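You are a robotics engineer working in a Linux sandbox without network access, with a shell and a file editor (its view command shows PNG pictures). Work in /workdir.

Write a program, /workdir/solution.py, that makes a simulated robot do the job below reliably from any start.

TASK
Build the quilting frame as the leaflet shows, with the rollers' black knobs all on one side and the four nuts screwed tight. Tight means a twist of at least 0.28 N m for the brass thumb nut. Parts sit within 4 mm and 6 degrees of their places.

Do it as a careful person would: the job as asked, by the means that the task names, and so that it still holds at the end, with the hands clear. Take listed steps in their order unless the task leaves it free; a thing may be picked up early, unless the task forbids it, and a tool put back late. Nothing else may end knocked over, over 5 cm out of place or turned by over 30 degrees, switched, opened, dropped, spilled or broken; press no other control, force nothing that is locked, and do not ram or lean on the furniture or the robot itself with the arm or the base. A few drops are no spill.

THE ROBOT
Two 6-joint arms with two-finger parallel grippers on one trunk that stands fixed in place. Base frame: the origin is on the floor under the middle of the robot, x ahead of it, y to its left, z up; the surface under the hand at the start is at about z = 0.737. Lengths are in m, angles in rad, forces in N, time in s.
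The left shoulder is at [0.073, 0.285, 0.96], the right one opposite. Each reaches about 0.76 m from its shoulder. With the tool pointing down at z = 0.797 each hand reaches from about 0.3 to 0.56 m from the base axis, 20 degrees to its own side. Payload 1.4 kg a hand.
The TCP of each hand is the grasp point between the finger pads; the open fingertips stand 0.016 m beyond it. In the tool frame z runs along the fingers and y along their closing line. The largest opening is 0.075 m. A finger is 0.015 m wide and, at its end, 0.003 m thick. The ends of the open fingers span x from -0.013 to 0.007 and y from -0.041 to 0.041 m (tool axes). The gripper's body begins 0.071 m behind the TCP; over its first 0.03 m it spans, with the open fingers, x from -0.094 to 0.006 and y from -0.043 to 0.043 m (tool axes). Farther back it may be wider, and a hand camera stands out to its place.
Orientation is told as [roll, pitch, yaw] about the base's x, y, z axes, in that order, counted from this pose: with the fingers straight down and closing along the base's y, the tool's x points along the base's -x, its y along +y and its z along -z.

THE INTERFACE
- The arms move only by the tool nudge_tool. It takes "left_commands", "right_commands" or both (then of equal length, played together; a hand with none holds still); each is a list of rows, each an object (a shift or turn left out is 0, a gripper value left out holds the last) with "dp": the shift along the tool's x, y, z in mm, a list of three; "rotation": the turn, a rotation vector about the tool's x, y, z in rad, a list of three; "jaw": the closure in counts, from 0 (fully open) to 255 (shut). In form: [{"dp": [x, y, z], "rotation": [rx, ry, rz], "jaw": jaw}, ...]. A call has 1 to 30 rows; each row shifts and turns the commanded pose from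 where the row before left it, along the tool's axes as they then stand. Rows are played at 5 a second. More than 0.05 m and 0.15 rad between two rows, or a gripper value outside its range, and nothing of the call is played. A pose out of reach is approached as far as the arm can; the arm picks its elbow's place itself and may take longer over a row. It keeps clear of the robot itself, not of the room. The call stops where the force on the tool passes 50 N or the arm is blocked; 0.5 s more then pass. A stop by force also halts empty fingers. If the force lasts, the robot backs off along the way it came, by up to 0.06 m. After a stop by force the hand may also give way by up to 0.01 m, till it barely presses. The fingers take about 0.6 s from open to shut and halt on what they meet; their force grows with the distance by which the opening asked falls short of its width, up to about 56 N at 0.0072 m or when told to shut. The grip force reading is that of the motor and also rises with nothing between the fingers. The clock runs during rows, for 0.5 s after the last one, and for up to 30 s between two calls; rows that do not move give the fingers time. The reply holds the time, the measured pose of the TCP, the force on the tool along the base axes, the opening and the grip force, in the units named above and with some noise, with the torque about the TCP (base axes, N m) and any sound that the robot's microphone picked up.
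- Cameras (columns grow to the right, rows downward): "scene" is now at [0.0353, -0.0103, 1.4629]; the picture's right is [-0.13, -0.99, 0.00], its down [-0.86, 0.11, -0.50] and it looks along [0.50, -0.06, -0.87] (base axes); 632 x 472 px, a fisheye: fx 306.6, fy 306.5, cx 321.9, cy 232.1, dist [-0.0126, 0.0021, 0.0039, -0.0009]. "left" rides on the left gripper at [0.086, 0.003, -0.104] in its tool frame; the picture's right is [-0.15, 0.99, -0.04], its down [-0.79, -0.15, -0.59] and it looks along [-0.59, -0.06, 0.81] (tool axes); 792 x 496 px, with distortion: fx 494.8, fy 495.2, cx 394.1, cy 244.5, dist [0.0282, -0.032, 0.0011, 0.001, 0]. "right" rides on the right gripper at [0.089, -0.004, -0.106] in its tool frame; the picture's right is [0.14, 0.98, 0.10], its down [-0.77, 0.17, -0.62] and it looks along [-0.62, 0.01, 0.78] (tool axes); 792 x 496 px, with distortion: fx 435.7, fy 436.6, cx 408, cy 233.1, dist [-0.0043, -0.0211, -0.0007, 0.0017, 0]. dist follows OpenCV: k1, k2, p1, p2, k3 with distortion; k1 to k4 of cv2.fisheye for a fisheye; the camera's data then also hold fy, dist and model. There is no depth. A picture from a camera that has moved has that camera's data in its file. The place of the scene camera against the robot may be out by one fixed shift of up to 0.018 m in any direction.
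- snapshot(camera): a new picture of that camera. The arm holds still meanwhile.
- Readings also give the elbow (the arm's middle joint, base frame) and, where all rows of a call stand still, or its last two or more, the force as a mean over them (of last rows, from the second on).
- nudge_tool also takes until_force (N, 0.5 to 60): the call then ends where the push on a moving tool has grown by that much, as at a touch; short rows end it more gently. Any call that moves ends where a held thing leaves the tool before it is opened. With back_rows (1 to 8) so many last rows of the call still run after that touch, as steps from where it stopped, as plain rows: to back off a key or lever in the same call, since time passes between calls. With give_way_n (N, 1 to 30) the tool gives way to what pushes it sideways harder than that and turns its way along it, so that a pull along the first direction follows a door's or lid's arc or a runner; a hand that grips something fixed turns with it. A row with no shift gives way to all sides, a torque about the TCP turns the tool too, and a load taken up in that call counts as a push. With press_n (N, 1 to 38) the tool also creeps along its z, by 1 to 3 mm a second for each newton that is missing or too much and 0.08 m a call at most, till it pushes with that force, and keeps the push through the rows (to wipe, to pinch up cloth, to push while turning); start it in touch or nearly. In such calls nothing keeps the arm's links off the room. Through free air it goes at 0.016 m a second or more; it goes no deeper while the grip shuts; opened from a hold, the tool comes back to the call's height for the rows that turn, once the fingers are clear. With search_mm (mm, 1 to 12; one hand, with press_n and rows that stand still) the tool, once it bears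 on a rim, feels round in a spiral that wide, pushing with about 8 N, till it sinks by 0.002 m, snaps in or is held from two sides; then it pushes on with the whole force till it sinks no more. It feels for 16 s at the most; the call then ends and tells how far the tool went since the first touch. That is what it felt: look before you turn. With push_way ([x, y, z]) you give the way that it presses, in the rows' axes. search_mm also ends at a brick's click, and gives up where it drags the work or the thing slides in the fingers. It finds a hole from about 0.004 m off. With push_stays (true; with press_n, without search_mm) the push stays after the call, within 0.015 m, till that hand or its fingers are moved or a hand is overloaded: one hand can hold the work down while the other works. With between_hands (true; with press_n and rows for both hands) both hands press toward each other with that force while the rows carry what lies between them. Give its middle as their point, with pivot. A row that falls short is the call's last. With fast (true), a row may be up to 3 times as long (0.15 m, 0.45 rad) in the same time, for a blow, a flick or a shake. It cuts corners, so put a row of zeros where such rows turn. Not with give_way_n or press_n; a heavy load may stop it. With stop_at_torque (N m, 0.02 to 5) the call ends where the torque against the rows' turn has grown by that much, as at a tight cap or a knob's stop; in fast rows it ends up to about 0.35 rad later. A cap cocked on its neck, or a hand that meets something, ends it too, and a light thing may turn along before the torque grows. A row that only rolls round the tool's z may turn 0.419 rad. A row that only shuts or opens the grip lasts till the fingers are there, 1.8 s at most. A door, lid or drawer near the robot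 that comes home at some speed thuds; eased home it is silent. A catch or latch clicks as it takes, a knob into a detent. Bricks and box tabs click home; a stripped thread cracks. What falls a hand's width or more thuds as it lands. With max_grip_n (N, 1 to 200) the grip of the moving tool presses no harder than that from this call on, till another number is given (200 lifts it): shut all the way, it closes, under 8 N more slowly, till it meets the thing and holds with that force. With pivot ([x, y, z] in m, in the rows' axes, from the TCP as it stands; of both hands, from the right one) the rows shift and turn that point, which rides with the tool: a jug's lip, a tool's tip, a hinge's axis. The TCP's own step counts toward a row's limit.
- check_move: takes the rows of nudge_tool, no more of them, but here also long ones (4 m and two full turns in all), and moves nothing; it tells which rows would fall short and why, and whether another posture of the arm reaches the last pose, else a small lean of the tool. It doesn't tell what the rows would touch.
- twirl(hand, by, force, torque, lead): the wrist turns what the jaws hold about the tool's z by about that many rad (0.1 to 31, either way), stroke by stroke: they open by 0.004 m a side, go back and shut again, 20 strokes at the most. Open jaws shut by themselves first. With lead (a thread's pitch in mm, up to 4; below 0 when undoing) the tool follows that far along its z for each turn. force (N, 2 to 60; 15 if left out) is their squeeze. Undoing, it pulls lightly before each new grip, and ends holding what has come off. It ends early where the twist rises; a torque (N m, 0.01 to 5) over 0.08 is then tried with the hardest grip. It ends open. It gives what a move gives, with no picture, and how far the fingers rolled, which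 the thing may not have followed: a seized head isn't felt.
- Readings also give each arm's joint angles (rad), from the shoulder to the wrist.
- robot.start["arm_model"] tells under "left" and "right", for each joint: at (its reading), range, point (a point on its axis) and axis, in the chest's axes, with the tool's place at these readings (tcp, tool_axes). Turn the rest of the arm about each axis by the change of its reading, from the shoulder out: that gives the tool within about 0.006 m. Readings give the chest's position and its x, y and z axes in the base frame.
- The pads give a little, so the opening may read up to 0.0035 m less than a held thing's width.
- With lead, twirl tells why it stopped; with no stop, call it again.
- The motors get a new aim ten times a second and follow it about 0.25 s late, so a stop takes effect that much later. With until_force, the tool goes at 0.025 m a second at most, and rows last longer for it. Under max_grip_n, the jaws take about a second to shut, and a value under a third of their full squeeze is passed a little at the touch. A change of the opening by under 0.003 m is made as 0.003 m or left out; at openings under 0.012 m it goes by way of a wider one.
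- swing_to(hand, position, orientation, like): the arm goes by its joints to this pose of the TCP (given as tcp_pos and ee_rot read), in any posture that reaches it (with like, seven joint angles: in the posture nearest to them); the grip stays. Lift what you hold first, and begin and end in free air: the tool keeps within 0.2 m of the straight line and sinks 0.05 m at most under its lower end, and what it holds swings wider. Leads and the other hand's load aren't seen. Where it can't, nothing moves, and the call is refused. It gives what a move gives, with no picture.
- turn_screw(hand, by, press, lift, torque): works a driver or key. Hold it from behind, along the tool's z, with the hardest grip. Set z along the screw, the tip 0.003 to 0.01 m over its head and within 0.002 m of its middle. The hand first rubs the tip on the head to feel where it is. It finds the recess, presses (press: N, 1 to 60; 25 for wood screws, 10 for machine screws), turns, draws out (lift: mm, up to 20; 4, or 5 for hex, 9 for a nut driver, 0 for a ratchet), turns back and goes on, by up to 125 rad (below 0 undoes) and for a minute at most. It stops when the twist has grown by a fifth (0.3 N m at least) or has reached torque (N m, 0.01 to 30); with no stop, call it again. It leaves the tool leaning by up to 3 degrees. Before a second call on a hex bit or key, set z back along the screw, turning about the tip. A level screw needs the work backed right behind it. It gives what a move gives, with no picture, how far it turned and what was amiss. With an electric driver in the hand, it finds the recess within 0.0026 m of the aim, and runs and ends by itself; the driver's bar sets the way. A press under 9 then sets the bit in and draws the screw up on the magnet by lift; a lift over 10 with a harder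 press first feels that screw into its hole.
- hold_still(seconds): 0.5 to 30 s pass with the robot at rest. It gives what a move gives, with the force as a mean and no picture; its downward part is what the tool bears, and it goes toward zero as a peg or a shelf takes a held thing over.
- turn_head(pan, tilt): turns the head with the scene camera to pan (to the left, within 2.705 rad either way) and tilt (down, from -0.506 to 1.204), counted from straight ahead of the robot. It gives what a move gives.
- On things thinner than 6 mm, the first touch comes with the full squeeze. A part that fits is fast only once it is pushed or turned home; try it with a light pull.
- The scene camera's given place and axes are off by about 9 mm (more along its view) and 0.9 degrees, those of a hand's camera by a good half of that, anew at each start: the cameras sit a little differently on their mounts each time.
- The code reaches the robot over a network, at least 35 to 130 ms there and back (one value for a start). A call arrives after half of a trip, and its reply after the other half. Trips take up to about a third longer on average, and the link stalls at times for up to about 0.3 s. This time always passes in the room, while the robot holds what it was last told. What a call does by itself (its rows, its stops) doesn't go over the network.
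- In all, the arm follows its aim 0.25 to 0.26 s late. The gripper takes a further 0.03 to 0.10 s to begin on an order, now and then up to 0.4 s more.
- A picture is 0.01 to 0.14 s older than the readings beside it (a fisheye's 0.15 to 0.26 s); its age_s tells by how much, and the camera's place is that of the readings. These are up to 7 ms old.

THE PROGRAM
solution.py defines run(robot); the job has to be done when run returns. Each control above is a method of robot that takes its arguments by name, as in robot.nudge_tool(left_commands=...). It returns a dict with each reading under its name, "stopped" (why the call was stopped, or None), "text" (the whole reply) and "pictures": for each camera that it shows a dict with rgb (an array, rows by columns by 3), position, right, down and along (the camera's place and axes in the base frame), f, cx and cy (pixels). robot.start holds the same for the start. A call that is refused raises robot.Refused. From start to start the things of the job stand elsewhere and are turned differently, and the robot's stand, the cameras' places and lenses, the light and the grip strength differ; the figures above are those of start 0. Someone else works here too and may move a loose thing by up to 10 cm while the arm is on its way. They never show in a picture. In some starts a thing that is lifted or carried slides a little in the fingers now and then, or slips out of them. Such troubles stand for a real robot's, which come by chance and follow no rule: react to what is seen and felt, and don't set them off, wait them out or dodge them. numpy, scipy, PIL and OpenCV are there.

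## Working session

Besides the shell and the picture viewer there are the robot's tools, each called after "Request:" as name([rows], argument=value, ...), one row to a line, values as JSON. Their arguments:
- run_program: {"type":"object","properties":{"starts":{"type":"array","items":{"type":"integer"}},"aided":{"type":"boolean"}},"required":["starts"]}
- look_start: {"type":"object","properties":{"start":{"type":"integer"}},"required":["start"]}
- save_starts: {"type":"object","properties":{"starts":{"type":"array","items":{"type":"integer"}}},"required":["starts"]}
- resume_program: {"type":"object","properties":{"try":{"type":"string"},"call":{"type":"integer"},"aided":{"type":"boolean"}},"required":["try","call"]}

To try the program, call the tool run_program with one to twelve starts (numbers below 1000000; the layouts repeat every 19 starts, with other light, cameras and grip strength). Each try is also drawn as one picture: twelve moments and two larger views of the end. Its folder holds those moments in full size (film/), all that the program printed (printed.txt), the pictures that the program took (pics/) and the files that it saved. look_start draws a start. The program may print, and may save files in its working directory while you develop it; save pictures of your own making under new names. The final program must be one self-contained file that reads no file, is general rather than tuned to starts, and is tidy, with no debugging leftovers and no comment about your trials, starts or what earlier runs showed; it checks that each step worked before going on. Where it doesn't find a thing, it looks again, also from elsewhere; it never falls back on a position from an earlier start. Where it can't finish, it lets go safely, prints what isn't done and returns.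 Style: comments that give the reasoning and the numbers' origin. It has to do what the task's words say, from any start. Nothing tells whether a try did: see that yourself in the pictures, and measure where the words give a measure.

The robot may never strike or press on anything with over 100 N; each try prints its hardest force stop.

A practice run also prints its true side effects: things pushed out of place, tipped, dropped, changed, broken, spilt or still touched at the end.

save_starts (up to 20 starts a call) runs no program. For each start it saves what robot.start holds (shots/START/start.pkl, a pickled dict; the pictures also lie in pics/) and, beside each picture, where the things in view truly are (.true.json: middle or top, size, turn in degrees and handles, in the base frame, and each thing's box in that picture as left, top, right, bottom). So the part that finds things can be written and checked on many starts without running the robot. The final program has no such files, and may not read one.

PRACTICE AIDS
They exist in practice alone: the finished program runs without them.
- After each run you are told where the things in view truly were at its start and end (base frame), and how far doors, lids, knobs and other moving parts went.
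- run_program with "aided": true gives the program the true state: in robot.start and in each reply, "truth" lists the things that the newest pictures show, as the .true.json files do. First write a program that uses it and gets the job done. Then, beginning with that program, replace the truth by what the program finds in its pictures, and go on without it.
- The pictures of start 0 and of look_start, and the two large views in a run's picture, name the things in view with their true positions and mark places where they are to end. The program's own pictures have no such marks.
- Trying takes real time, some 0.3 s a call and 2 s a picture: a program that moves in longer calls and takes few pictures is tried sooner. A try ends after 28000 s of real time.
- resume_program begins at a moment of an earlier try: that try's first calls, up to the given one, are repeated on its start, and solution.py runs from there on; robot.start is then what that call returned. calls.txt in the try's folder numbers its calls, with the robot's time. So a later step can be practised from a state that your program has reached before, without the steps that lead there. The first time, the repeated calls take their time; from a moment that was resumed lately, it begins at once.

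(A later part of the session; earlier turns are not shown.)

```bash
cd /workdir && cat src/d_world.py
```

```text
# ------------------------------------------------------------------------------------------
# The estimate of the scene
# ------------------------------------------------------------------------------------------
KIT = dict(board=1, base=1, leg=4, rail=2, roller=3, keeper=2, nut=4)
# A part in its place shows about 0.8 of its edges, one a few mm off 0.65, a wrong place 0.25.
GOOD_MATCH, CLEAR_MATCH = .55, .76


def spread(shift, height, tilt, yaw):
    """Standard deviations of a pose from mm and degrees."""
    return np.array([shift * MM, shift * MM, height * MM, tilt * DEG, tilt * DEG, yaw * DEG])


def root_of(covariance):
    """L with L L' = covariance, leaving out the directions that are fixed."""
    values, vectors = np.linalg.eigh(covariance)
    free = values > 1e-13
    return vectors[:, free] * np.sqrt(values[free])


class World:
    """Kalman filter over the kit's scale, the head camera's error, both arms' errors and every
    part's pose."""
    SCALE, HEAD = 0, slice(1, 7)

    def __init__(self, link):
        self.link, self.rng = link, np.random.default_rng(0)
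        n = len(ARM_ERRORS)
        self.arms = [Arm(link, name, slice(7 + i * n, 7 + (i + 1) * n))
                     for i, name in enumerate(('left', 'right'))]
        kinds = [kind for kind, count in KIT.items() for _ in range(count)]
        first = 7 + 2 * n
        self.bodies = [Body(kind, slice(first + 6 * i, first + 6 * i + 6)) for i, kind in enumerate(kinds)]
        self.board, self.base = self.bodies[:2]
        self.scale, self.head = .965, np.zeros(6)
        self.P = np.diag(np.r_[.03, spread(9, 13, .7, .7), ARM_ERRORS, ARM_ERRORS,
                               np.zeros(6 * len(kinds))] ** 2)

    # --- book-keeping
    @property
    def mm(self):
        """One millimetre of the kit's drawing, in metres."""
        return self.scale * MM

    def known(self, kind=None):
        return [b for b in self.bodies if b.relative is not None and kind in (None, b.kind)]

    def missing(self, kind):
        return [b for b in self.bodies if b.relative is None and b.kind == kind]

    def on(self, parent, relative):
        """Pose in the base frame of a pose on a part, whose lengths go with the kit's scale."""
        if parent is None:
            return relative
        factor = 1 if isinstance(parent, Arm) else self.scale
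        return parent.pose @ pose(relative[:3, :3], relative[:3, 3] * factor)

    def other(self, arm):
        return self.arms[arm is self.arms[0]]

    def where(self, place):
        """A place's pose, moved along with the parts that it rests on."""
        offsets = [(s.part.relative - s.relative)[:3, 3] * [1, 1, 0] for s in place.supports if s.part]
        return self.on(place.parent, shifted(place.relative, np.mean(offsets or [0 * EZ], 0)))

    def floors(self, points):
        """The height of the table, the board or the base under each point."""
        heights = np.full(len(points), self.board.pose[2, 3] - BOARD_SIZE[2] * self.mm)
        for body, size in ((self.board, BOARD_SIZE), (self.base, BASE_SIZE)):
            if body.relative is not None:
                inside = abs(apply(inverse(body.pose), points)) < np.array(size) * self.mm / 2
                heights[inside[:, 0] & inside[:, 1]] = body.pose[2, 3]
        return heights

    def rest(self, kind, M):
        """M lowered or raised till a part there rests on what is under most of it."""
        points = apply(M, SKINS[kind] * self.scale)
        return shifted(M, EZ * (np.median(self.floors(points)) - points[:, 2].min()))

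    def refresh(self):
        for arm in self.arms:
            arm.pose = arm.fingers.pose = arm.true_pose(arm.q)
        for body in self.known():
            body.pose, body.scale = self.on(body.parent, body.relative), self.scale

    def put(self, body, parent, M, deviations):
        """Believe that a body is at M, carried by parent; deviations are in the parent's axes."""
        self.refresh()
        relative = M if parent is None else inverse(parent.pose) @ M
        factor = self.scale if isinstance(parent, Body) else 1
        self.forget(body)
        body.parent, body.relative = parent, pose(relative[:3, :3], relative[:3, 3] / factor)
        self.loosen(body, deviations)
        self.refresh()

    def forget(self, body):
        body.parent = body.relative = None
        self.P[body.slot, :] = self.P[:, body.slot] = 0

    def loosen(self, body, deviations):
        self.P[body.slot, body.slot] += np.diag(np.square(deviations))

    def change(self, x):
        self.scale += x[self.SCALE]
        self.head = self.head + x[self.HEAD]
        for arm in self.arms:
            arm.errors = arm.errors + x[arm.slot]
        for body in self.known():
            body.relative = nudged(body.relative, x[body.slot])
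        self.refresh()

    def save(self):
        return (self.scale, self.head, self.P.copy(), [a.errors for a in self.arms],
                [(b.parent, b.relative) for b in self.bodies])

    def restore(self, saved):
        self.scale, self.head, P, errors, places = saved
        self.P = P.copy()
        for arm, e in zip(self.arms, errors):
            arm.errors = e
        for body, (parent, relative) in zip(self.bodies, places):
            body.parent, body.relative = parent, relative
        self.refresh()

    # --- how the state moves what a picture shows
    def twist(self, thing):
        """Twist of an arm's or a body's origin for each state."""
        J = np.zeros((6, len(self.P)))
        if isinstance(thing, Arm):
            J[:, thing.slot] = thing.error_jacobian()
            return J
        axes = np.eye(3)
        if thing.parent is not None:
            axes, r = thing.parent.pose[:3, :3], thing.pose[:3, 3] - thing.parent.pose[:3, 3]
            J = lever(r) @ self.twist(thing.parent)
            if isinstance(thing.parent, Body):
                J[:3, self.SCALE] += r / self.scale
        if thing.slot:
            J[:, thing.slot] = lever(np.zeros(3), axes)
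        return J

    def aim_camera(self, picture):
        """Set a picture's true pose; returns its twist for each state."""
        arm = picture.arm
        if arm is None:
            picture.pose = picture.read @ nudged(np.eye(4), self.head)
            J = np.zeros((6, len(self.P)))
            J[:, self.HEAD] = lever(np.zeros(3), picture.read[:3, :3])
            return J
        picture.pose = arm.pose @ nudged(arm.camera, arm.errors[CAMERA])
        J = lever(picture.pose[:3, 3] - arm.pose[:3, 3]) @ self.twist(arm)
        J[:, arm.slot][:, CAMERA] = lever(np.zeros(3), arm.pose[:3, :3])
        return J

    def scenery(self, picture):
        """All that can show in a picture; the arms are rough blocks that only hide things."""
        bodies = self.known() + [DECK]
        for arm in self.arms:
            if arm is picture.arm or arm.held:
                bodies.append(arm.fingers)
            if arm is picture.arm:
                continue
            joints = arm.chain(arm.q)[1]
            hand = Body('robot', solids=[box([-40, 0, -140 if arm.held else -90], [120, 140, 220], UNKNOWN),
                                         box([60, 0, -115], [100, 50, 50], UNKNOWN)])
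            hand.pose = arm.pose
            bodies.append(hand)
            for a, b in zip(joints[1:4], joints[2:5]):
                limb = Body('robot', solids=[box([0, 0, 0], [norm(b - a) / MM + 90, 100, 100], UNKNOWN)])
                limb.pose = pose(Rotation.align_vectors([b - a], [EX])[0].as_matrix(), (a + b) / 2)
                bodies.append(limb)
        return bodies

    def predict(self, picture, scenery, wanted):
        """The edges of the wanted bodies, and their pixel shifts for each state."""
        camera = self.aim_camera(picture)
        edges = Edges(picture, scenery, wanted)
        motion = np.zeros((len(edges.body), 2, len(self.P)))
        for i in np.unique(edges.body):
            body, k = scenery[i], edges.body == i
            r, slope = edges.points[k] - body.pose[:3, 3], edges.slope[k]
            relative = self.twist(body) - lever(body.pose[:3, 3] - picture.pose[:3, 3]) @ camera
            motion[k] = np.concatenate([slope, np.cross(r[:, None], slope)], 2) @ relative
            if body.slot:
                motion[k, :, self.SCALE] += np.einsum('nij,nj->ni', slope, r) / self.scale
        return edges, motion

    def fit(self, picture, scenery, wanted, attempt=0):
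        """One Kalman update from the edges of the wanted bodies; sets their match and seen."""
        L = root_of(self.P)
        z = np.zeros(L.shape[1])  # the change so far, in units of the prior's spread
        for body in wanted:
            body.match = body.seen = 0.0
        for stage in ('wide', 'rough', 'fine')[0 if attempt else 1:]:
            edges, motion = self.predict(picture, scenery, wanted)
            if len(motion) < 8:
                self.change(-L @ z)
                return
            if stage == 'wide':
                step = edges.search(picture, motion @ L, self.rng, signed=attempt % 2)
            else:
                A = np.einsum('ni,nij->nj', edges.normals, motion) @ L
                sigmas = np.array([4, 3, 2.5, 2, 1.5] if stage == 'rough' else [2, 1.5, 1.2, 1.2])
                sigmas = sigmas * (.6 if picture.fisheye else 1)
                offsets, weights = edges.candidates(picture, int(2.5 * sigmas[0]) + 1)
                step = np.zeros(len(z))
                for i, sigma in enumerate(sigmas):
                    found, belief = nearest_edges(offsets, weights, A @ step, sigma)
                    if stage == 'fine' and i >= 2:
                        belief = belief * self.judge(scenery, edges, belief)
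                    # Neighbouring points share their errors, so none counts as better than 2 px.
                    w = belief / max(sigma, 2.0) ** 2
                    information = A.T @ (A * w[:, None]) + np.eye(len(z))
                    step = np.linalg.solve(information, A.T @ (w * found) - z)
            z = z + step
            self.change(L @ step)
        self.P = L @ np.linalg.solve(information, L.T)
        self.aim_camera(picture)

    @staticmethod
    def judge(scenery, edges, belief):
        """Rate each body by the share of its edges found, and say which points to trust.  A bar
        that is off lengthwise still shows its long edges, so its worst direction counts too."""
        trusted = np.zeros(len(belief), bool)
        for i in np.unique(edges.body):
            body, k = scenery[i], edges.body == i
            strength = edges.strength[k]
            ways = np.einsum('ni,nij->nj', edges.normals[k], edges.slope[k]) @ body.pose[:3, :3]
            weight = strength[:, None] * ways ** 2 / (ways ** 2).sum(1, keepdims=True)
            share = belief[k] @ strength / strength.sum()
            worst = ((belief[k] @ weight + 2 * share) / (weight.sum(0) + 2)).min()
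            body.match, body.seen = (share + 2 * worst) / 3, strength.sum()
            trusted[k] = body.match > GOOD_MATCH - .1
        return trusted

    def fit_best(self, picture, scenery, wanted, tries):
        """Fit from where the bodies are believed to be; unless that is convincing, also from
        wide searches.  Leaves the best fit, or no change if none is any good; returns its match."""
        before, best = self.save(), None
        for attempt in range(tries + 1):
            self.restore(before)
            self.fit(picture, scenery, wanted, attempt)
            seen = sum(b.seen for b in wanted)
            score = sum(b.match * b.seen for b in wanted) / (seen + 1)
            if best is None or score > best[0]:
                best = score, self.save(), [(b.match, b.seen) for b in wanted]
            if best[0] > CLEAR_MATCH or seen == 0:
                break
        self.restore(best[1] if best[0] > GOOD_MATCH - .12 else before)
        for body, (match, seen) in zip(wanted, best[2]):
            body.match, body.seen = match, seen
        return best[0]

    # --- looking
    def snapshot(self, arm=None):
        name = arm.name if arm else 'scene'
        picture = Picture(self.link.call('snapshot', camera=name)['pictures'][name], arm)
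        if arm:
            arm.read(picture.read)
            arm.fingers.solids = finger_shapes(arm.opening)
        self.refresh()
        self.aim_camera(picture)
        return picture

    def doubt(self, body):
        """Roughly how far a body's ends may be from where they are believed, in m."""
        variance = np.diag(self.P)[body.slot]
        return np.sqrt(variance[:3].sum() + .06 ** 2 * variance[3:].sum())

    def age(self, arm, loaded):
        """Between pictures half of an arm's remainder fades and a new share comes in; a larger
        one if the hand presses on something, which bends the arm by a millimetre or two."""
        k = np.arange(len(self.P))[arm.slot][REMAINDER]
        arm.errors = arm.errors.copy()
        arm.errors[REMAINDER] /= 2
        self.P[k, :] /= 2
        self.P[:, k] /= 2
        self.P[k, k] += ARM_ERRORS[REMAINDER] ** 2 * (6 if loaded else .75) + arm.errors[REMAINDER] ** 2
        self.refresh()

    def family(self, body):
        return [b for b in self.known() if body in (b, b.parent)]

    def absorb(self, picture, suspects=None, loaded=False):
        """Update everything from a picture.  The camera is fixed first, on what is well known,
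        then each doubtful part is sought by itself.  suspects: for parts that may have slipped
        or been moved, how far to seek them unless they show clearly where they were."""
        scenery, arm, suspects = self.scenery(picture), picture.arm, suspects or {}
        if arm:
            self.age(arm, loaded)
            match = self.fit_best(picture, scenery, [arm.fingers], 0 if arm.calibrated else 8)
            arm.calibrated |= match > GOOD_MATCH
        else:
            self.P[self.HEAD, self.HEAD] += np.diag(spread(.5, .5, .1, .1) ** 2)
        groups = [self.family(b) for b in self.known()[1:] if b in suspects or self.doubt(b) > 3 * MM]
        steady = [b for b in self.known() if not any(b in group for group in groups)]
        self.fit_best(picture, scenery, steady, 3)
        for group in groups:
            before = self.save()
            match = self.fit_best(picture, scenery, group, 3)
            if group[0] in suspects and match < CLEAR_MATCH:
                stayed, marks = self.save(), [(b.match, b.seen) for b in group]
                self.restore(before)
                self.loosen(group[0], suspects[group[0]])
                if self.fit_best(picture, scenery, group, 8) < max(match + .13, GOOD_MATCH):
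                    self.restore(stayed)
                    for body, mark in zip(group, marks):
                        body.match, body.seen = mark
        self.aim_camera(picture)

    def look(self, arm=None, suspects=None, loaded=False):
        picture = self.snapshot(arm)
        self.absorb(picture, suspects, loaded)
        return picture
```

```bash
cd /workdir && cat src/e_find.py
```

```text
# ------------------------------------------------------------------------------------------
# Finding things whose place is unknown
# ------------------------------------------------------------------------------------------
TABLE_HEIGHT = .737  # as told, to within a centimetre or so; the filter refines it


class PlanView:
    """A picture redrawn as seen from above on a level plane; rows go along y, columns along x."""
    CELL = 2 * MM

    def __init__(self, picture, middle, half):
        x, y = np.meshgrid(*(np.arange(-h, h, self.CELL) for h in half))
        points = np.stack([x, y, 0 * x], -1) + middle
        pixels = picture.project(points)
        shown = picture.inside(pixels, 2) & ((points - picture.pose[:3, 3]) @ picture.pose[:3, 2] > .03)
        shown[:2, :2] |= not shown.any()
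        window = np.ix_(shown.any(1), shown.any(0))
        self.points, self.shown = points[window], shown[window]
        self.colours = cv2.blur(picture.colours(pixels[window]), (3, 3))

    def sweep(self, image, yaws, rate):
        """Best rating and its yaw for each cell; rate sees the image with that yaw along its rows."""
        h, w = image.shape[:2]
        best, best_yaw = np.full((h, w), -np.inf, np.float32), np.zeros((h, w))
        for yaw in yaws:
            c, s = abs(np.cos(yaw)), abs(np.sin(yaw))
            size = int(w * c + h * s) + 2, int(w * s + h * c) + 2
            A = cv2.getRotationMatrix2D((w / 2, h / 2), yaw / DEG, 1)
            A[:, 2] += (np.array(size) - (w, h)) / 2
            rating = rate(cv2.warpAffine(image, A, size, borderMode=cv2.BORDER_REPLICATE))
            rating = cv2.warpAffine(rating, A, (w, h), flags=cv2.INTER_LINEAR | cv2.WARP_INVERSE_MAP)
            best_yaw[rating > best] = yaw
            best = np.maximum(best, rating)
        return np.where(self.shown, best, -np.inf), best_yaw

    def peaks(self, rating, yaws, count):
        tops = np.argwhere((rating == cv2.dilate(rating, np.ones((13, 13)))) & (rating > 0))
        tops = sorted(map(tuple, tops), key=lambda cell: -rating[cell])[:count]
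        return [(rating[cell], self.points[cell], yaws[cell]) for cell in tops]


def slid(image, dx, dy):
    """The image's values at an offset, in cells, from each cell."""
    return np.roll(image, (-round(dy), -round(dx)), (0, 1))


def strangeness(colours, ground):
    """From 0 to 1, how unlike the ground about it each cell of a ground is, by the measure of
    that ground's own grain."""
    residual = colours - np.median(colours[ground], 0)
    odd = ((residual / [.08, .08, .4]) ** 2).sum(2)
    for _ in range(3):
        weight = (ground / (1 + (odd / 8) ** 2))[..., None]
        residual = colours - cv2.blur(weight * colours, (45, 45)) / (cv2.blur(weight, (45, 45))[..., None] + 1e-9)
        grain = np.cov(residual[ground].T, aweights=weight[ground][:, 0]) + np.diag([.006, .006, .03]) ** 2
        odd = (residual @ np.linalg.inv(grain) * residual).sum(2)
    return odd / (odd + 16)


def kin(colours, material, slack):
    """Whether colours, counted from the mat's, are about as near to a material's as to any other."""
    colours = np.minimum(colours, COLOURS[BRASS][1])
    misses = {m: norm((colours - c) * [1, 1, .2], axis=-1) for m, c in COLOURS.items()}
    return misses[material] < np.min(list(misses.values()), 0) + slack


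def rate_oblong(image, length, width):
    """How much more an image holds in a rectangle of this size (cells) than beside it and than
    beyond its ends; the grain, a rim or a shadow's edge goes on there."""
    along, across = int(length * .48) * 2 + 1, int(width * .45) * 2 + 1
    strips, caps = cv2.blur(image, (along, 3)), cv2.blur(image, (7, across))
    sides = sum(slid(strips, 0, k * (width / 2 + 6)) for k in (-1, 1))
    ends = sum(slid(caps, k * (length / 2 + 7), 0) for k in (-1, 1))
    return cv2.blur(image, (along, across)) - .3 * np.maximum(sides, ends) - .1 * (sides + ends)


# Length and width (mm) of what stands out of each part as it lies.
FOOTPRINTS = dict(rail=(BAR_LENGTH, RAIL_HEIGHT), keeper=(BAR_LENGTH, BAR_WIDTH - 2), leg=(LEG_BODY + TENON, LEG_SIDE),
                  roller=(ROLLER_BODY - 20, ROLLER_DIAMETER), nut=(NUT_DIAMETER, NUT_DIAMETER))
# The ways it can lie: its turn, and how far its footprint's middle then is from its origin (mm).
ATTITUDES = dict(
    leg=[(k * np.pi / 2 * EY, k * (LEG_BODY - TENON / 2) / 2) for k in (1, -1)],
    rail=[(k * np.pi / 2 * EX, 0) for k in (0, 1, -1, 2)],
    keeper=[(k * np.pi / 2 * EX, 0) for k in (0, 1)],
    roller=[(k * np.pi * EZ, 0) for k in (0, 1)],
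    nut=[(k * np.pi * EX, 0) for k in (0, 1)])


class Finder:
    """Proposes poses from a plan view and lets the filter's edge fit judge them."""

    def __init__(self, world):
        self.world, self.mat_colours, self.newest = world, {}, (None, None)

    def right_colour(self, picture, body):
        """Whether what shows in a body's place has its colour."""
        if picture.arm not in self.mat_colours:
            return True
        scenery, eye = self.world.scenery(picture), picture.pose[:3, 3]
        points = apply(body.pose, SKINS[body.kind] * .7 * self.world.scale)
        _, owner, material, _ = cast(scenery, eye, points - eye)
        pixels = picture.project(points[(owner // 100 == scenery.index(body)) & (material == body.solids[0].material)])
        pixels = pixels[picture.inside(pixels)]
        return len(pixels) > 8 and kin(np.median(picture.colours(pixels[None])[0], 0) - self.mat_colours[picture.arm],
                                       body.solids[0].material, .02)

    def unexplained(self, picture):
        """A plan view at half a lying part's height, how strange each of its cells looks, and
        where a ground should show.  Also notes the mat's colour, which tells the camera's cast."""
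        w, eye = self.world, picture.pose[:3, 3]
        view = PlanView(picture, w.board.pose[:3, 3] + .006 * EZ, (.33, .66))
        _, owner, _, normal = cast(w.scenery(picture), eye, view.points.reshape(-1, 3) - eye)
        owner = np.where(view.shown.ravel() & (normal[:, 2] > .9), owner, 0).reshape(view.shown.shape)
        strange, bare = np.zeros(owner.shape), np.zeros(owner.shape, bool)
        for which in (-1, 1, 100):  # the table, the mat, the base
            ground = cv2.erode(np.uint8(owner == which), np.ones((3, 3))) > 0
            if ground.sum() > 500:
                strange, bare = strange + ground * strangeness(view.colours, ground), bare | ground
                if which == 1:
                    self.mat_colours[picture.arm] = np.median(view.colours[ground], 0)
        return view, strange, bare

    def board(self, picture):
        """The blue mat is colder than the table around it and than the base on it."""
        w, view = self.world, PlanView(picture, [.5, 0, TABLE_HEIGHT + BOARD_SIZE[2] * MM], (.4, .8))

        def rate(warmth):
            def total(length, width):
                size = tuple(int(v * w.mm / view.CELL / 2) * 2 + 1 for v in (length, width))
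                return cv2.blur(warmth, size, borderType=cv2.BORDER_REPLICATE) * length * width, length * width
            (outer, n2), (mat, n1) = total(BOARD_SIZE[0] + 30, BOARD_SIZE[1] + 30), total(*BOARD_SIZE[:2])
            base, n0 = total(*BASE_SIZE[:2])
            base = slid(base, BASE_X * w.mm / view.CELL, 0)
            return (outer - mat) / (n2 - n1) + base / n0 - 2 * (mat - base) / (n1 - n0)

        warmth = view.colours[..., :2].sum(2)
        warmth = np.clip(warmth - np.percentile(warmth[view.shown], 2), 0, .45)
        for _, point, yaw in view.peaks(*view.sweep(warmth, np.arange(-20, 21, 1.5) * DEG, rate), 3):
            before = w.save()
            w.put(w.board, None, flat(point, yaw), spread(10, 10, 0, 2))
            w.put(w.base, w.board, w.on(w.board, flat([BASE_X * MM, 0, BASE_SIZE[2] * MM])), spread(4, 0, 0, 1))
            if w.fit_best(picture, w.scenery(picture), [w.board, w.base], 9) > GOOD_MATCH:
                return True
            w.restore(before)
        return False

    def proposals(self, picture, kind):
        """Spots and yaws at which something like a part shows, the likeliest first."""
        w = self.world
        if self.newest[0] is not picture:
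            self.newest = picture, self.unexplained(picture)
        view, strange, bare = self.newest[1]
        if picture.arm not in self.mat_colours:
            return []
        coloured = kin(view.colours - self.mat_colours[picture.arm], SHAPES[kind][0].material, .06)
        image = np.float32(np.where(bare, strange * (.5 + .5 * coloured), .25))
        length, width = np.array(FOOTPRINTS[kind]) * w.mm / view.CELL
        rating, yaws = view.sweep(image, np.arange(0, np.pi, 4.5 / length), lambda i: rate_oblong(i, length, width))
        # Far from the board it is more likely the leaflet or the floor that looks strange.
        away = box_distance(apply(inverse(w.board.pose), view.points.reshape(-1, 3)), *w.board.bounds)
        rating = rating - np.clip(4 * (away - .05), 0, .3).reshape(rating.shape)
        return [(point, yaw) for value, point, yaw in view.peaks(rating, yaws, 30) if value > .2]

    def explained(self, point):
        """Whether a part is known to lie at a point."""
        return any(box_distance(apply(inverse(b.pose), [point]) / b.scale, *b.bounds)[0] < .006
                   for b in self.world.known()[2:])

    def attitudes(self, picture, kind, point, yaw):
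        """For each way of lying, the pose of a part whose middle shows at a point."""
        w, eye, poses = self.world, picture.pose[:3, 3], []
        for vector, offset in ATTITUDES[kind]:
            M = pose(turn(yaw * EZ) @ turn(vector), point)
            for _ in range(2):  # slide along the ray to the height at which it rests
                middle = eye + (point - eye) * (M[2, 3] - eye[2]) / (point[2] - eye[2])
                M = w.rest(kind, pose(M[:3, :3], middle - turn(yaw * EZ)[:, 0] * offset * w.mm))
            poses.append(M)
        return poses

    def choose(self, picture, body, poses, deviations, needed, tries=2):
        """Put a body at the one of these poses that matches best, if well enough."""
        w = self.world
        before, best = w.save(), (0, w.save())
        for M in poses:
            w.restore(before)
            w.put(body, w.board, M, deviations)
            match = w.fit_best(picture, w.scenery(picture), [body], tries)
            score = (match - .5) * np.sqrt(body.seen)
            print('         try', body.kind, M[:2, 3].round(2).tolist(), round(match, 2), round(body.seen), self.right_colour(picture, body), round(w.doubt(body) * 1000, 1))
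            if match > needed and body.seen > 12 and score > best[0] and self.right_colour(picture, body):
                best = score, w.save()
        w.restore(best[1])
        w.aim_camera(picture)

    def parts(self, picture):
        """Seek all missing parts in a hand's picture."""
        w = self.world
        for kind in (kind for kind in FOOTPRINTS if w.missing(kind)):
            spots = (spot for spot in self.proposals(picture, kind) if not self.explained(spot[0]))
            for spot in itertools.islice(spots, len(w.missing(kind)) + 2):
                poses = self.attitudes(picture, kind, *spot)
                outline = apply(poses[0], SKINS[kind] * w.scale)
                if w.missing(kind) and picture.inside(picture.project(outline), 0).mean() > .97:
                    leans = np.ptp(w.floors(outline)) > MM  # it lies across the board's or the base's rim
                    deviations = spread(5, .5 + 3 * leans, 6 * leans, 0 if kind == 'nut' else 2.5)
                    self.choose(picture, w.missing(kind)[0], poses, deviations, .62, 3 + 3 * leans)
```

```bash
cd /workdir && cat src/f_plan.py
```

```text
# ------------------------------------------------------------------------------------------
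# Clearance
# ------------------------------------------------------------------------------------------
def skin(corners, spacing):
    """Points all over the faces of a block."""
    C = np.reshape(corners, (2, 2, 2, 3))
    weights = []
    for axis in range(3):
        count = int(norm(np.diff(C, axis=axis), axis=3).max() / spacing) + 2
        weights.append(np.linspace([1, 0], [0, 1], count))
    grid = np.einsum('ia,jb,kc,abcx->ijkx', *weights, C)
    outer = np.ones(grid.shape[:3], bool)
    outer[1:-1, 1:-1, 1:-1] = False
    return grid[outer]


def hand_balls(arm):
    """The shut hand as balls: middles, radii with 2 mm to spare, and which way each moves as the
    jaws open."""
    fingers = [skin(s.corners, (5 + 2 * (i % 3)) * MM) for i, s in enumerate(finger_shapes(0)[:6])]
    palm = skin(box([-44, 0, -72], [102, 86, 20], UNKNOWN).corners, 9 * MM)
    balls = [[-44, 0, z, 36 if z > -170 else 55] for z in range(-100, -261, -20)]   # motors
    balls += [[x, arm.side * x / 15, -120, 7] for x in range(-10, 81, 10)]          # camera's stalk
    balls += [[90, arm.side * 6, -121, 13], [*apply(arm.camera, [0, 0, -.015]) / MM, 9]]
    balls = np.array(balls) * MM
    points = np.vstack([*fingers, palm, balls[:, :3]])
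    radii = np.r_[np.zeros(len(points) - len(balls)), balls[:, 3]]
    sides = np.concatenate([np.full(len(f), 1 if i > 2 else -1) for i, f in enumerate(fingers)])
    return points, radii + 2 * MM, np.r_[sides, np.zeros(len(points) - len(sides))]


SKINS = {kind: np.vstack([skin(box(s.middle / MM, 2 * s.half / MM, UNKNOWN).corners, 10 * MM)
                          for s in solids if s.material != HOLE])
         for kind, solids in SHAPES.items() if kind != 'board'}


def box_distance(points, middle, half, axis=None):
    """Signed distance to a box, or to the cylinder about one of its axes."""
    d = abs(points - middle)
    if axis is None:
        d = d - half
    else:
        d = np.c_[d[:, axis] - half[axis], np.hypot(d[:, axis - 1], d[:, axis - 2]) - half[axis - 1]]
    return np.sqrt((d.clip(0) ** 2).sum(1)) + d.max(1).clip(None, 0)


def segment_distance(points, a, b):
    share = np.clip((points - a) @ (b - a) / ((b - a) @ (b - a)), 0, 1)
    return norm(points - a - share[:, None] * (b - a), axis=1)


# ------------------------------------------------------------------------------------------
# Planning
# ------------------------------------------------------------------------------------------
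FAR = .04            # clearances beyond this make no difference
ASKEW = 12 * DEG     # the most that leaves the higher pad 3 mm of a keeper bar's side
NUT_OPENING = .042   # leaves 8 mm on each side of a nut while the hand swings back


class Grip:
    """The tool's pose on a part, the width between the pads, the opening to come with, and the
    angle by which the pads lean against the part's faces."""

    def __init__(self, relative, width, opening, cost, askew=0.0):
        self.relative, self.width, self.opening = relative, width, opening
        self.cost, self.askew = cost, askew


class Place:
    """Where a part can be put: on a parent, entered from so many mm above.  A part that is set
    down on an edge then falls over to its landing."""

    def __init__(self, kind, parent, relative, entry=0, supports=(), landing=None):
        self.kind, self.parent, self.relative = kind, parent, relative
        self.entry, self.supports, self.landing = entry, supports, landing or self
        self.part, self.tight = None, False

    @property
    def done(self):
        return self.tight if self.kind == 'nut' else self.part is not None


def symmetries(kind):
    """The turns of a part about its origin that make no difference to the frame."""
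    round_about = np.arange(24) * 15 * DEG
    vectors = dict(leg=np.outer(round_about[::6], EZ), rail=[0 * EZ, np.pi * EZ],
                   keeper=[0 * EZ, np.pi * EZ, np.pi * EX, np.pi * EY],
                   roller=np.outer(round_about, EX), nut=np.outer(round_about, EZ))[kind]
    return [pose(turn(v)) for v in vectors]


def pinches(kind, awkward):
    """Where pads can take a part: closing line, middle (mm), width, room to add, and cost."""
    angles = np.arange(12) * 15 * DEG
    if kind == 'leg':
        return ([(way, [0, 0, z], LEG_SIDE, 22, (66 - z) / 100) for way in (EX, EY) for z in (66, 60, 52)]
                + [(turn(a * EZ) @ EX, [0, 0, LEG_BODY + 22], 7.5, 24, 1.0) for a in angles])
    if kind == 'roller':
        return [(turn(a * EX) @ EY, [x, 0, 0], ROLLER_DIAMETER, 13, abs(x - 8) / 60)
                for a in angles for x in (-32, 8, 48)]
    if kind == 'nut':
        return ([(turn(a * EZ) @ EX, [0, 0, 0], NUT_DIAMETER, room, 9 / room - .5) for a in angles for room in (18, 8)]
                + [(EZ, [0, 0, 0], NUT_HEIGHT, 18, 1.0)])
    height = RAIL_HEIGHT if kind == 'rail' else KEEPER_HEIGHT
    found = [(way, [x, 0, 0], width, room, (x / 40) ** 2 + 6 / room - .3) for x in (-55, -21, 0, 21, 55)
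             for way, width in ((EY, BAR_WIDTH), (EZ, height)) for room in (20, 9)
             if x or kind == 'keeper' or not awkward and way is EY]  # a rail has a notch at x = 0
    if kind == 'rail' and awkward:  # lengthwise by a tooth: for a rail that lies far and crosswise
        found += [(EX, [x, 0, z], size, 8, .5 + abs(x) / 50 + z / 15)
                  for x, size in teeth(BAR_LENGTH, NOTCH_PITCH, NOTCH_WIDTH) for z in (7, 17)]
    return found


class Planner:
    """Chooses arms, grips and ways so that all is in reach and nothing gets touched."""

    def __init__(self, world):
        self.world = world
        self.balls = {arm: hand_balls(arm) for arm in world.arms}
        self.memo = {}  # results that hold while nothing moves

    def once(self, function, arm, M, *more):
        key = (function.__name__, arm.side, (M.round(3) + 0.0).tobytes(), *more)
        if key not in self.memo:
            self.memo[key] = function(arm, M, *more)
        return self.memo[key]

    def gap(self, points, radii, skip=(), lead=0.0):
        """Least distance from some balls to the parts, the table, the leaflet and the robot's deck.
        The robot keeps a hand's aim off its deck, so there the aim's lead counts too."""
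        w = self.world
        local = apply(inverse(w.board.pose), points)
        d = np.minimum.reduce([
            local[:, 2] + BOARD_SIZE[2] * w.mm,
            box_distance(points, *DECK.bounds) - lead,
            box_distance(local, [.55, 0, 0], [.3, .45, .26]),        # the leaflet stands in here
            box_distance(points, [-.04, 0, 1], [.06, .06, .6], 2)])  # the head's mast
        gap = min(FAR, (d - radii).min())
        radii = np.broadcast_to(radii, len(points))
        lowest = (points[:, 2] - radii).min()
        for body in w.known():
            top = apply(body.pose, body.bounds[0] * w.scale)[2] + abs(body.pose[2, :3]) @ body.bounds[1]
            if body in skip or isinstance(body.parent, Arm) or lowest > top + gap:
                continue
            local = apply(inverse(body.pose), points) / w.scale
            near = box_distance(local, *body.bounds) * w.scale - radii < gap
            for solid in body.solids if near.any() else ():
                if solid.material != HOLE:
                    d = box_distance(local[near], solid.middle, solid.half, solid.axis)
                    gap = min(gap, (d * w.scale - radii[near]).min())
        return gap

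    def hand_gap(self, arm, q, M, opening, skip=(), load=None, wary=True):
        """Clearance of a hand at M and of its load, from all things and both arms.  wary: allow
        for an error of 0.03 rad about the fingertips, and for an aim that leads by 2 cm."""
        points, radii, sides = self.balls[arm]
        radii = radii + wary * .03 * norm(points - EZ * FINGER_TIP * MM, axis=1)
        points = points + np.outer(sides * opening / 2, EY)
        outer = (points[:, 2] > -.09) | (points[:, 0] > 0)  # all but the wrist itself
        if load:
            carried = apply(load.relative, SKINS[load.kind] * self.world.scale)
            points, radii = np.vstack([points, carried]), np.r_[radii, np.zeros(len(carried))]
            outer = np.r_[outer, np.ones(len(carried), bool)]
        points = apply(M, points)
        gap = self.gap(points, radii, skip, wary * .02)
        other = self.world.other(arm)
        own, far = arm.chain(q)[1], other.chain(other.q)[1]
        limbs = [(own[1] - .1 * EZ, own[1], .07), (own[1], own[2], .055), (far[1] - .1 * EZ, far[2], .07),
                 (far[2], far[3], .07), (far[4], other.pose[:3, 3], .08),
                 (far[5], apply(other.pose, other.camera[:3, 3]), .04)]
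        return min(gap, *((segment_distance(points[outer], a, b) - radii[outer]).min() - r for a, b, r in limbs))

    def strain(self, arm, M, rise, margin=.07):
        """Cost of working at M for the joints, with room to rise; infinite if out of reach."""
        if M[2, 2] > -.2 or arm.room(arm.solve(shifted(M, .03 * unit(arm.points[1] - M[:3, 3])))) < -.15:
            return np.inf
        room = arm.room(arm.reach(M))
        if room > 0 and rise:
            room = min(room, arm.room(arm.reach(shifted(M, rise * EZ))) + .03)
        return (max(0, .3 - room) / .2) ** 2 if room > margin else np.inf

    def crowding(self, arm, M, opening, rise, skip=(), slack=0.0, wary=True):
        """Cost of the nearness of things at M and above; infinite if something is in the way."""
        q, gaps = arm.reach(M), []
        for height in (0, .006, rise / 2, rise, .05):
            gaps.append(self.hand_gap(arm, q, shifted(M, height * EZ), opening, skip, wary=wary))
            if gaps[-1] < -slack:
                return np.inf
        # What lies under the fingertips is always near, so judge by the gaps higher up.
        return .6 * max(0, 1 - gaps[1] / .006) + .6 * max(0, 1 - gaps[-1] / .02)

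    def squeeze(self, arm, M, opening, rise):
        """Like crowding, but the hand may use up its margins, at a price."""
        cost = self.crowding(arm, M, opening, rise, wary=False)
        return cost if cost == np.inf else cost - min(0, self.hand_gap(arm, arm.reach(M), M, opening)) / .004

    def grips(self, kind, M, awkward=False):
        """All grips worth trying on a part that lies at M.  The awkward ones, by the fingers' very
        ends, by a tooth or askew, will do to lay a part down elsewhere but not to fit it."""
        mm, found = self.world.mm, []
        corners = np.vstack([s.corners for s in SHAPES[kind]]) * self.world.scale
        for way, middle, width, room, cost in pinches(kind, awkward):
            middle, down, opening = np.array(middle) * mm, -M[2, :3], width * mm + room * MM
            lean, tooth = abs(down @ way), way is EX and kind == 'rail'
            if lean > (.9 if kind == 'roller' else .6):
                continue
            down = unit(down - (down @ way) * way)
            # The fingertips end 3 mm short of the part's underside, or of a notch's floor.
            extent = (corners - middle) * ([0, 1, 1] if kind in ('rail', 'keeper', 'roller') else 1)
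            floor = (extent @ down).max() - 3 * MM - tooth * (down[2] < -.7) * (RAIL_HEIGHT - NOTCH_DEPTH) * mm
            styles = [(min(floor, 9 * MM if kind == 'roller' else FINGER_TIP * MM), 0, cost)]
            if awkward and room < 10:
                styles.append((min(floor, (extent @ down).min() + 8 * MM), 0, cost + .6))
                styles += [(floor - opening / 2 * np.sin(ASKEW), k * ASKEW, cost + 1.5) for k in (-1, 1) if not tooth]
            for (depth, askew, cost), y, tilt in itertools.product(
                    styles, (way, -way), np.arange(-30, 76, 2.5 if tooth else 7.5) * DEG):
                z = turn(-y * tilt) @ down
                x = np.cross(y, z)
                lowest = FINGER_TIP * (z @ down) + max(FINGER_FRONT * (x @ down), -3 * (x @ down))
                # The pad's middle over the stretch that meets the part goes onto the part's middle.
                pad = 2 * MM * x + max(0, FINGER_TIP * MM - 2 * MM - depth) * z
                p = middle - pad + (pad @ down + depth - lowest * MM) * down
                relative = turned(pose(np.c_[x, y, z], p), askew * np.cross(way, down), middle + depth * down)
                # A tilt of about 15 degrees lets the camera see a whole bar, and under a nut.
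                found.append(Grip(relative, width * mm, opening, cost + (tilt - 15 * DEG) ** 2 + lean ** 2, abs(askew)))
        return found

    def goals(self, place):
        M = self.world.where(place)
        return [M @ S for S in symmetries(place.kind)]

    def picks(self, part, awkward=False):
        """(cost, arm, grip) of each grip on a part that is in reach, the cheapest first."""
        margin = .04 if awkward else .07
        options = [(grip.cost + self.once(self.strain, arm, part.pose @ grip.relative, .025, margin), arm, grip)
                   for grip in self.grips(part.kind, part.pose, awkward) for arm in self.world.arms]
        return sorted((option for option in options if option[0] < np.inf), key=by_cost)

    def transfer(self, part, place, limit=np.inf, awkward=None):
        """The cheapest (cost, arm, grip) that takes a part to a place in one grip, or None.
        awkward: the picks to choose from, if not just the ordinary ones."""
        best, goals, rise = None, self.goals(place), place.entry * self.world.mm + .012
        for cost, arm, grip in awkward or self.picks(part):
            if cost >= limit:
                break
            M = part.pose @ grip.relative
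            cost += self.once(self.squeeze if awkward else self.crowding, arm, M, grip.opening, .025)
            ends = [goal @ grip.relative for goal in goals if cost < limit]
            ends = [(cost + self.once(self.strain, arm, M, rise) + (1 + M[2, 2]) / 2, M) for M in ends]
            for total, M in sorted(ends, key=by_cost):
                if total < limit:
                    total += self.once(self.crowding, arm, M, grip.opening, rise, (part,))
                if total < limit:
                    limit, best = total - .05, (total, arm, grip)  # smaller gains are not worth seeking
        return best

    def best_turn(self, arm, place, opening):
        """Which of its symmetries suits the part in a hand best at a place; None if none does."""
        M, rise = self.world.where(place), place.entry * self.world.mm + .012
        grip, best = inverse(arm.held.relative), (np.inf, None)
        for S in symmetries(place.kind):
            cost = self.strain(arm, M @ S @ grip, rise, .03) + np.arccos(-(M @ S @ grip)[2, 2]) ** 2
            if cost < best[0]:
                cost += self.crowding(arm, M @ S @ grip, opening, rise, slack=.005)
            if cost < best[0]:
                best = cost, S
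        return best[1]

    def free_spots(self, part, arms, roll, short=0.0):
        """Places on the mat or the base to lay a part down, the handiest for these arms first.
        It is to lie rolled by an angle about its x axis, and may be let go short of that."""
        w, spots = self.world, []

        def place(M, landing=None):
            relative = inverse(w.board.pose) @ M
            return Place(part.kind, w.board, pose(relative[:3, :3], relative[:3, 3] / w.scale), landing=landing)

        yaws = np.arange(-150, 181, 30) if roll or short else [0] if part.kind == 'nut' else np.arange(-60, 91, 30)
        for x, y, yaw in itertools.product(np.arange(-.13, .14, .026), np.arange(-.35, .26, .025), yaws):
            M = w.on(w.board, pose(turn(yaw * DEG * EZ) @ turn(roll * EX), [x, y, 0]))
            ways, along = [M[:2, 3] - arm.foot for arm in arms], M[:2, 2 if part.kind in ('leg', 'nut') else 0]
            spots.append((sum(((norm(way) - .42) / .12) ** 2 + 1 - (unit(way) @ along) ** 2 for way in ways), M))
        tried = []
        for _, M in sorted(spots, key=by_cost):
            M = w.rest(part.kind, M)
            around = apply(M, SKINS[part.kind] * w.scale)
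            if any(norm(difference(M, N) * [1, 1, 1, .06, .06, .06]) < .05 for N in tried):
                continue
            socket = norm(abs(apply(inverse(w.base.pose), around)[:, :2]) / w.mm - [SOCKET_X, SOCKET_Y], axis=1).min()
            if socket > 45 and np.ptp(w.floors(around)) < MM and self.gap(around + .012 * EZ, 0, (part,)) > .0115:
                tried.append(M)
                # On its edge a part is let go 6 mm high, which the lower finger needs to open.
                tipped = shifted(w.rest(part.kind, M @ pose(turn(short * EX))), .006 * EZ)
                yield place(tipped, place(M)) if short else place(M)

    def relay(self, part, place, spots, limit):
        """The cheapest (cost, arm, grip, spot) to pass a part on by way of some spot, or None.
        A spot from which it takes yet more steps is dear, the more so the less upright."""
        best, picks, actual = None, self.picks(part, awkward=True), part.pose
        for spot in spots if picks else ():
            first = self.transfer(part, spot, limit, picks)
            if first:
                part.pose = self.world.where(spot.landing)
                second = self.transfer(part, place, limit - first[0]) or [20 - 10 * part.pose[2, 2]]
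                part.pose = actual
                if first[0] + second[0] < limit:
                    best = (first[0] + second[0], *first[1:], spot)
                    limit = best[0] - .2
                if second[0] < .7:
                    break
        return best

    def pushes(self, part):
        """How the fingers' straight edges can slide a part: direction, where the fingertips start,
        and whether that is in a notch."""
        w, M = self.world, part.pose
        points, middle = apply(M, SKINS[part.kind] * w.scale), apply(M, part.bounds[0] * w.scale)
        axis = M[:3, 2 if part.kind == 'leg' else 0] * [1, 1, 0] + 1e-6 * EX
        for angle in np.arange(0, 360, 30 if part.kind == 'nut' else 180) * DEG:
            way = turn(angle * EZ) @ unit(axis)
            behind = middle + way * (((points - middle) @ way).min() - .007)
            yield way, np.r_[behind[:2], points[:, 2].min() + .004], False
            if part.kind == 'rail' and M[2, 2] > -.5:
                notch = middle + (NOTCH_PITCH * way + 10 * M[:3, 2]) * w.mm
                yield way, np.r_[notch[:2], points[:, 2].max() - .002], True

    def shove(self, part):
        """For a part that no grip can take: the cheapest (cost, arm, hand's pose, shift, in a notch)
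        that slides it to where one can, or None."""
        best, limit, actual = None, np.inf, part.pose
        core = apply(actual, SKINS[part.kind] * self.world.scale - 3 * MM * np.sign(SKINS[part.kind]))
        for way, point, notch in self.pushes(part):
            hands = []
            for arm, lean in itertools.product(self.world.arms, np.arange(-60, 61, 7.5) * DEG):
                # Tilted by half their wedge's angle, the fingers sink deepest into a notch.
                M = tool_pose(0 * EZ, np.arctan2(-way[1], -way[0]), notch * 22 * DEG, lean)
                corner = apply(M, np.array([FINGER_FRONT, 0, FINGER_TIP]) * MM) - abs(np.sin(lean)) * 3 * MM * EZ
                M = shifted(M, point - corner)
                if self.strain(arm, M, .03) < np.inf:
                    hands.append((lean ** 2 + self.crowding(arm, M, 0, .03, (part,) * notch, wary=False), arm, M))
            for shift in np.outer(np.arange(1, 9) * .02, way):
                if self.gap(core + shift, 0, (part,)) < 0:
                    break
                hands = [(cost, arm, M) for cost, arm, M in hands
                         if cost + self.strain(arm, shifted(M, shift), .03) < limit
                         and self.hand_gap(arm, arm.reach(M), shifted(M, shift), 0, (part,), wary=False) > 0]
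                if hands:
                    cost, arm, M = min(((cost + self.strain(arm, M, .03) + 15 * norm(shift), arm, M)
                                        for cost, arm, M in hands), key=by_cost)
                    part.pose = shifted(actual, shift)
                    cost += self.easiest(part, limit - cost)
                    part.pose = actual
                    if cost < limit:
                        best, limit = (cost, arm, M, shift, notch), cost
        return best

    def easiest(self, part, limit):
        """Cost of the easiest grip on a part; infinite if there is none within a limit."""
        least = np.inf
        for cost, arm, grip in self.picks(part, awkward=True):
            if cost < min(least, limit) - .3:
                least = min(least, cost + self.once(self.squeeze, arm, part.pose @ grip.relative, grip.opening, .025))
        return least

    def strokes(self, nut, seat):
        """How to turn a nut down to its seat: arm, tilt, and the yaws at which a stroke begins and
        ends.  Far studs take a tilted hand, which keeps the elbow bent enough to steer well."""
        best = (-np.inf, None)
        for arm, tilt in itertools.product(self.world.arms, np.arange(10, 56, 5) * DEG):
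            out, run = seat[:2, 3] - arm.foot, []
            for yaw in np.arctan2(out[1], out[0]) + np.arange(-100, 101, 5) * DEG:
                M = self.nut_grip(seat, yaw, tilt)
                strain = self.strain(arm, M, .012)
                if strain > 1.2 or self.hand_gap(arm, arm.reach(M), M, NUT_OPENING, (nut,)) < 0:
                    run = []
                    continue
                run = [(start, max(worst, strain)) for start, worst in run] + [(yaw, strain)]
                for start, worst in run[:-8]:
                    merit = np.log(yaw - start) - .6 * worst - .3 * tilt
                    if merit > best[0]:
                        best = merit, (arm, tilt, yaw, start)
        if best[1] is None:
            raise Trouble('no hand can turn a nut on this stud')
        return best[1]

    def nut_grip(self, nut_pose, yaw, tilt):
        """The fingertips' lowest corners 3.5 mm above a nut's underside, beside its axis."""
        M = tool_pose([0, 0, 0], yaw, tilt)
        pad, corner = apply(M, [PADS, np.array([FINGER_FRONT, 0, FINGER_TIP]) * MM])
        bottom = nut_pose[:3, 3] - EZ * NUT_HEIGHT / 2 * self.world.mm
        return shifted(M, bottom - [pad[0], pad[1], corner[2] - 3.5 * MM])

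    def way(self, arm, goal):
        """Joint readings that lead to a true pose clear of everything: up, across and down, no
        higher than needed, so that a part that slips has less far to fall."""
        ends = [arm.q, arm.reach(goal, .02)]
        if ends[1] is None:
            raise NoWay(f'the {arm.name} arm does not reach {goal[:3, 3].round(3)}')
        poses = [arm.true_pose(q) for q in ends]
        least = min(0, *(self.hand_gap(arm, q, M, arm.opening, load=arm.held) for q, M in zip(ends, poses)))
        best = (-np.inf, None)
        for height, inward in itertools.product((0, .1, .14, .18, .22, .27, .33), (0, .07)):
            corners = [self.raised(arm, q, M, self.world.board.pose[2, 3] + height, inward * bool(height))
                       for q, M in zip(ends, poses)]
            path, worst = self.eased(arm, [ends[0], *corners, ends[1]]), 0
            for q in path:
                M = arm.true_pose(q)
                gap = self.hand_gap(arm, q, M, arm.opening, load=arm.held)
                # The arm cuts corners at speed: 25 mm to spare, less only near the ends.
                spare = min(.025, *(.25 * norm(difference(M, end) * [1, 1, 1, .15, .15, .15]) for end in poses))
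                worst = min(worst, gap + .004 - spare) if gap > least - .003 else -np.inf
                if worst <= best[0]:
                    break
            if worst > best[0]:
                best = worst, path
            if worst >= 0:
                break
        if best[1] is None:
            raise NoWay(f'no free way for the {arm.name} arm')
        return best[1]

    @staticmethod
    def raised(arm, q, M, height, inward):
        """The posture with the tool lifted to a height; by the shoulder alone if out of reach."""
        out = np.r_[M[:2, 3] - arm.foot, 0]
        rise = max(0, height - M[2, 3])
        lifted = arm.reach(shifted(M, rise * EZ - inward * unit(out) * np.sign(norm(out) - .38)))
        return q - np.eye(6)[1] * min(rise / norm(out), q[1]) if lifted is None else lifted

    @staticmethod
    def eased(arm, corners):
        """Rows through some postures, at most about 28 mm apart and shorter toward each end."""
        path = []
        for a, b in zip(corners, corners[1:]):
            length = max(norm(arm.chain(a)[0][:3, 3] - arm.chain(b)[0][:3, 3]), .25 * abs(b - a).max())
            count = int(np.ceil(length / .018))
            path += [a + (b - a) * (1 - np.cos(np.pi * (i + 1) / count)) / 2 for i in range(count)]
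        return path or [corners[-1]]
```

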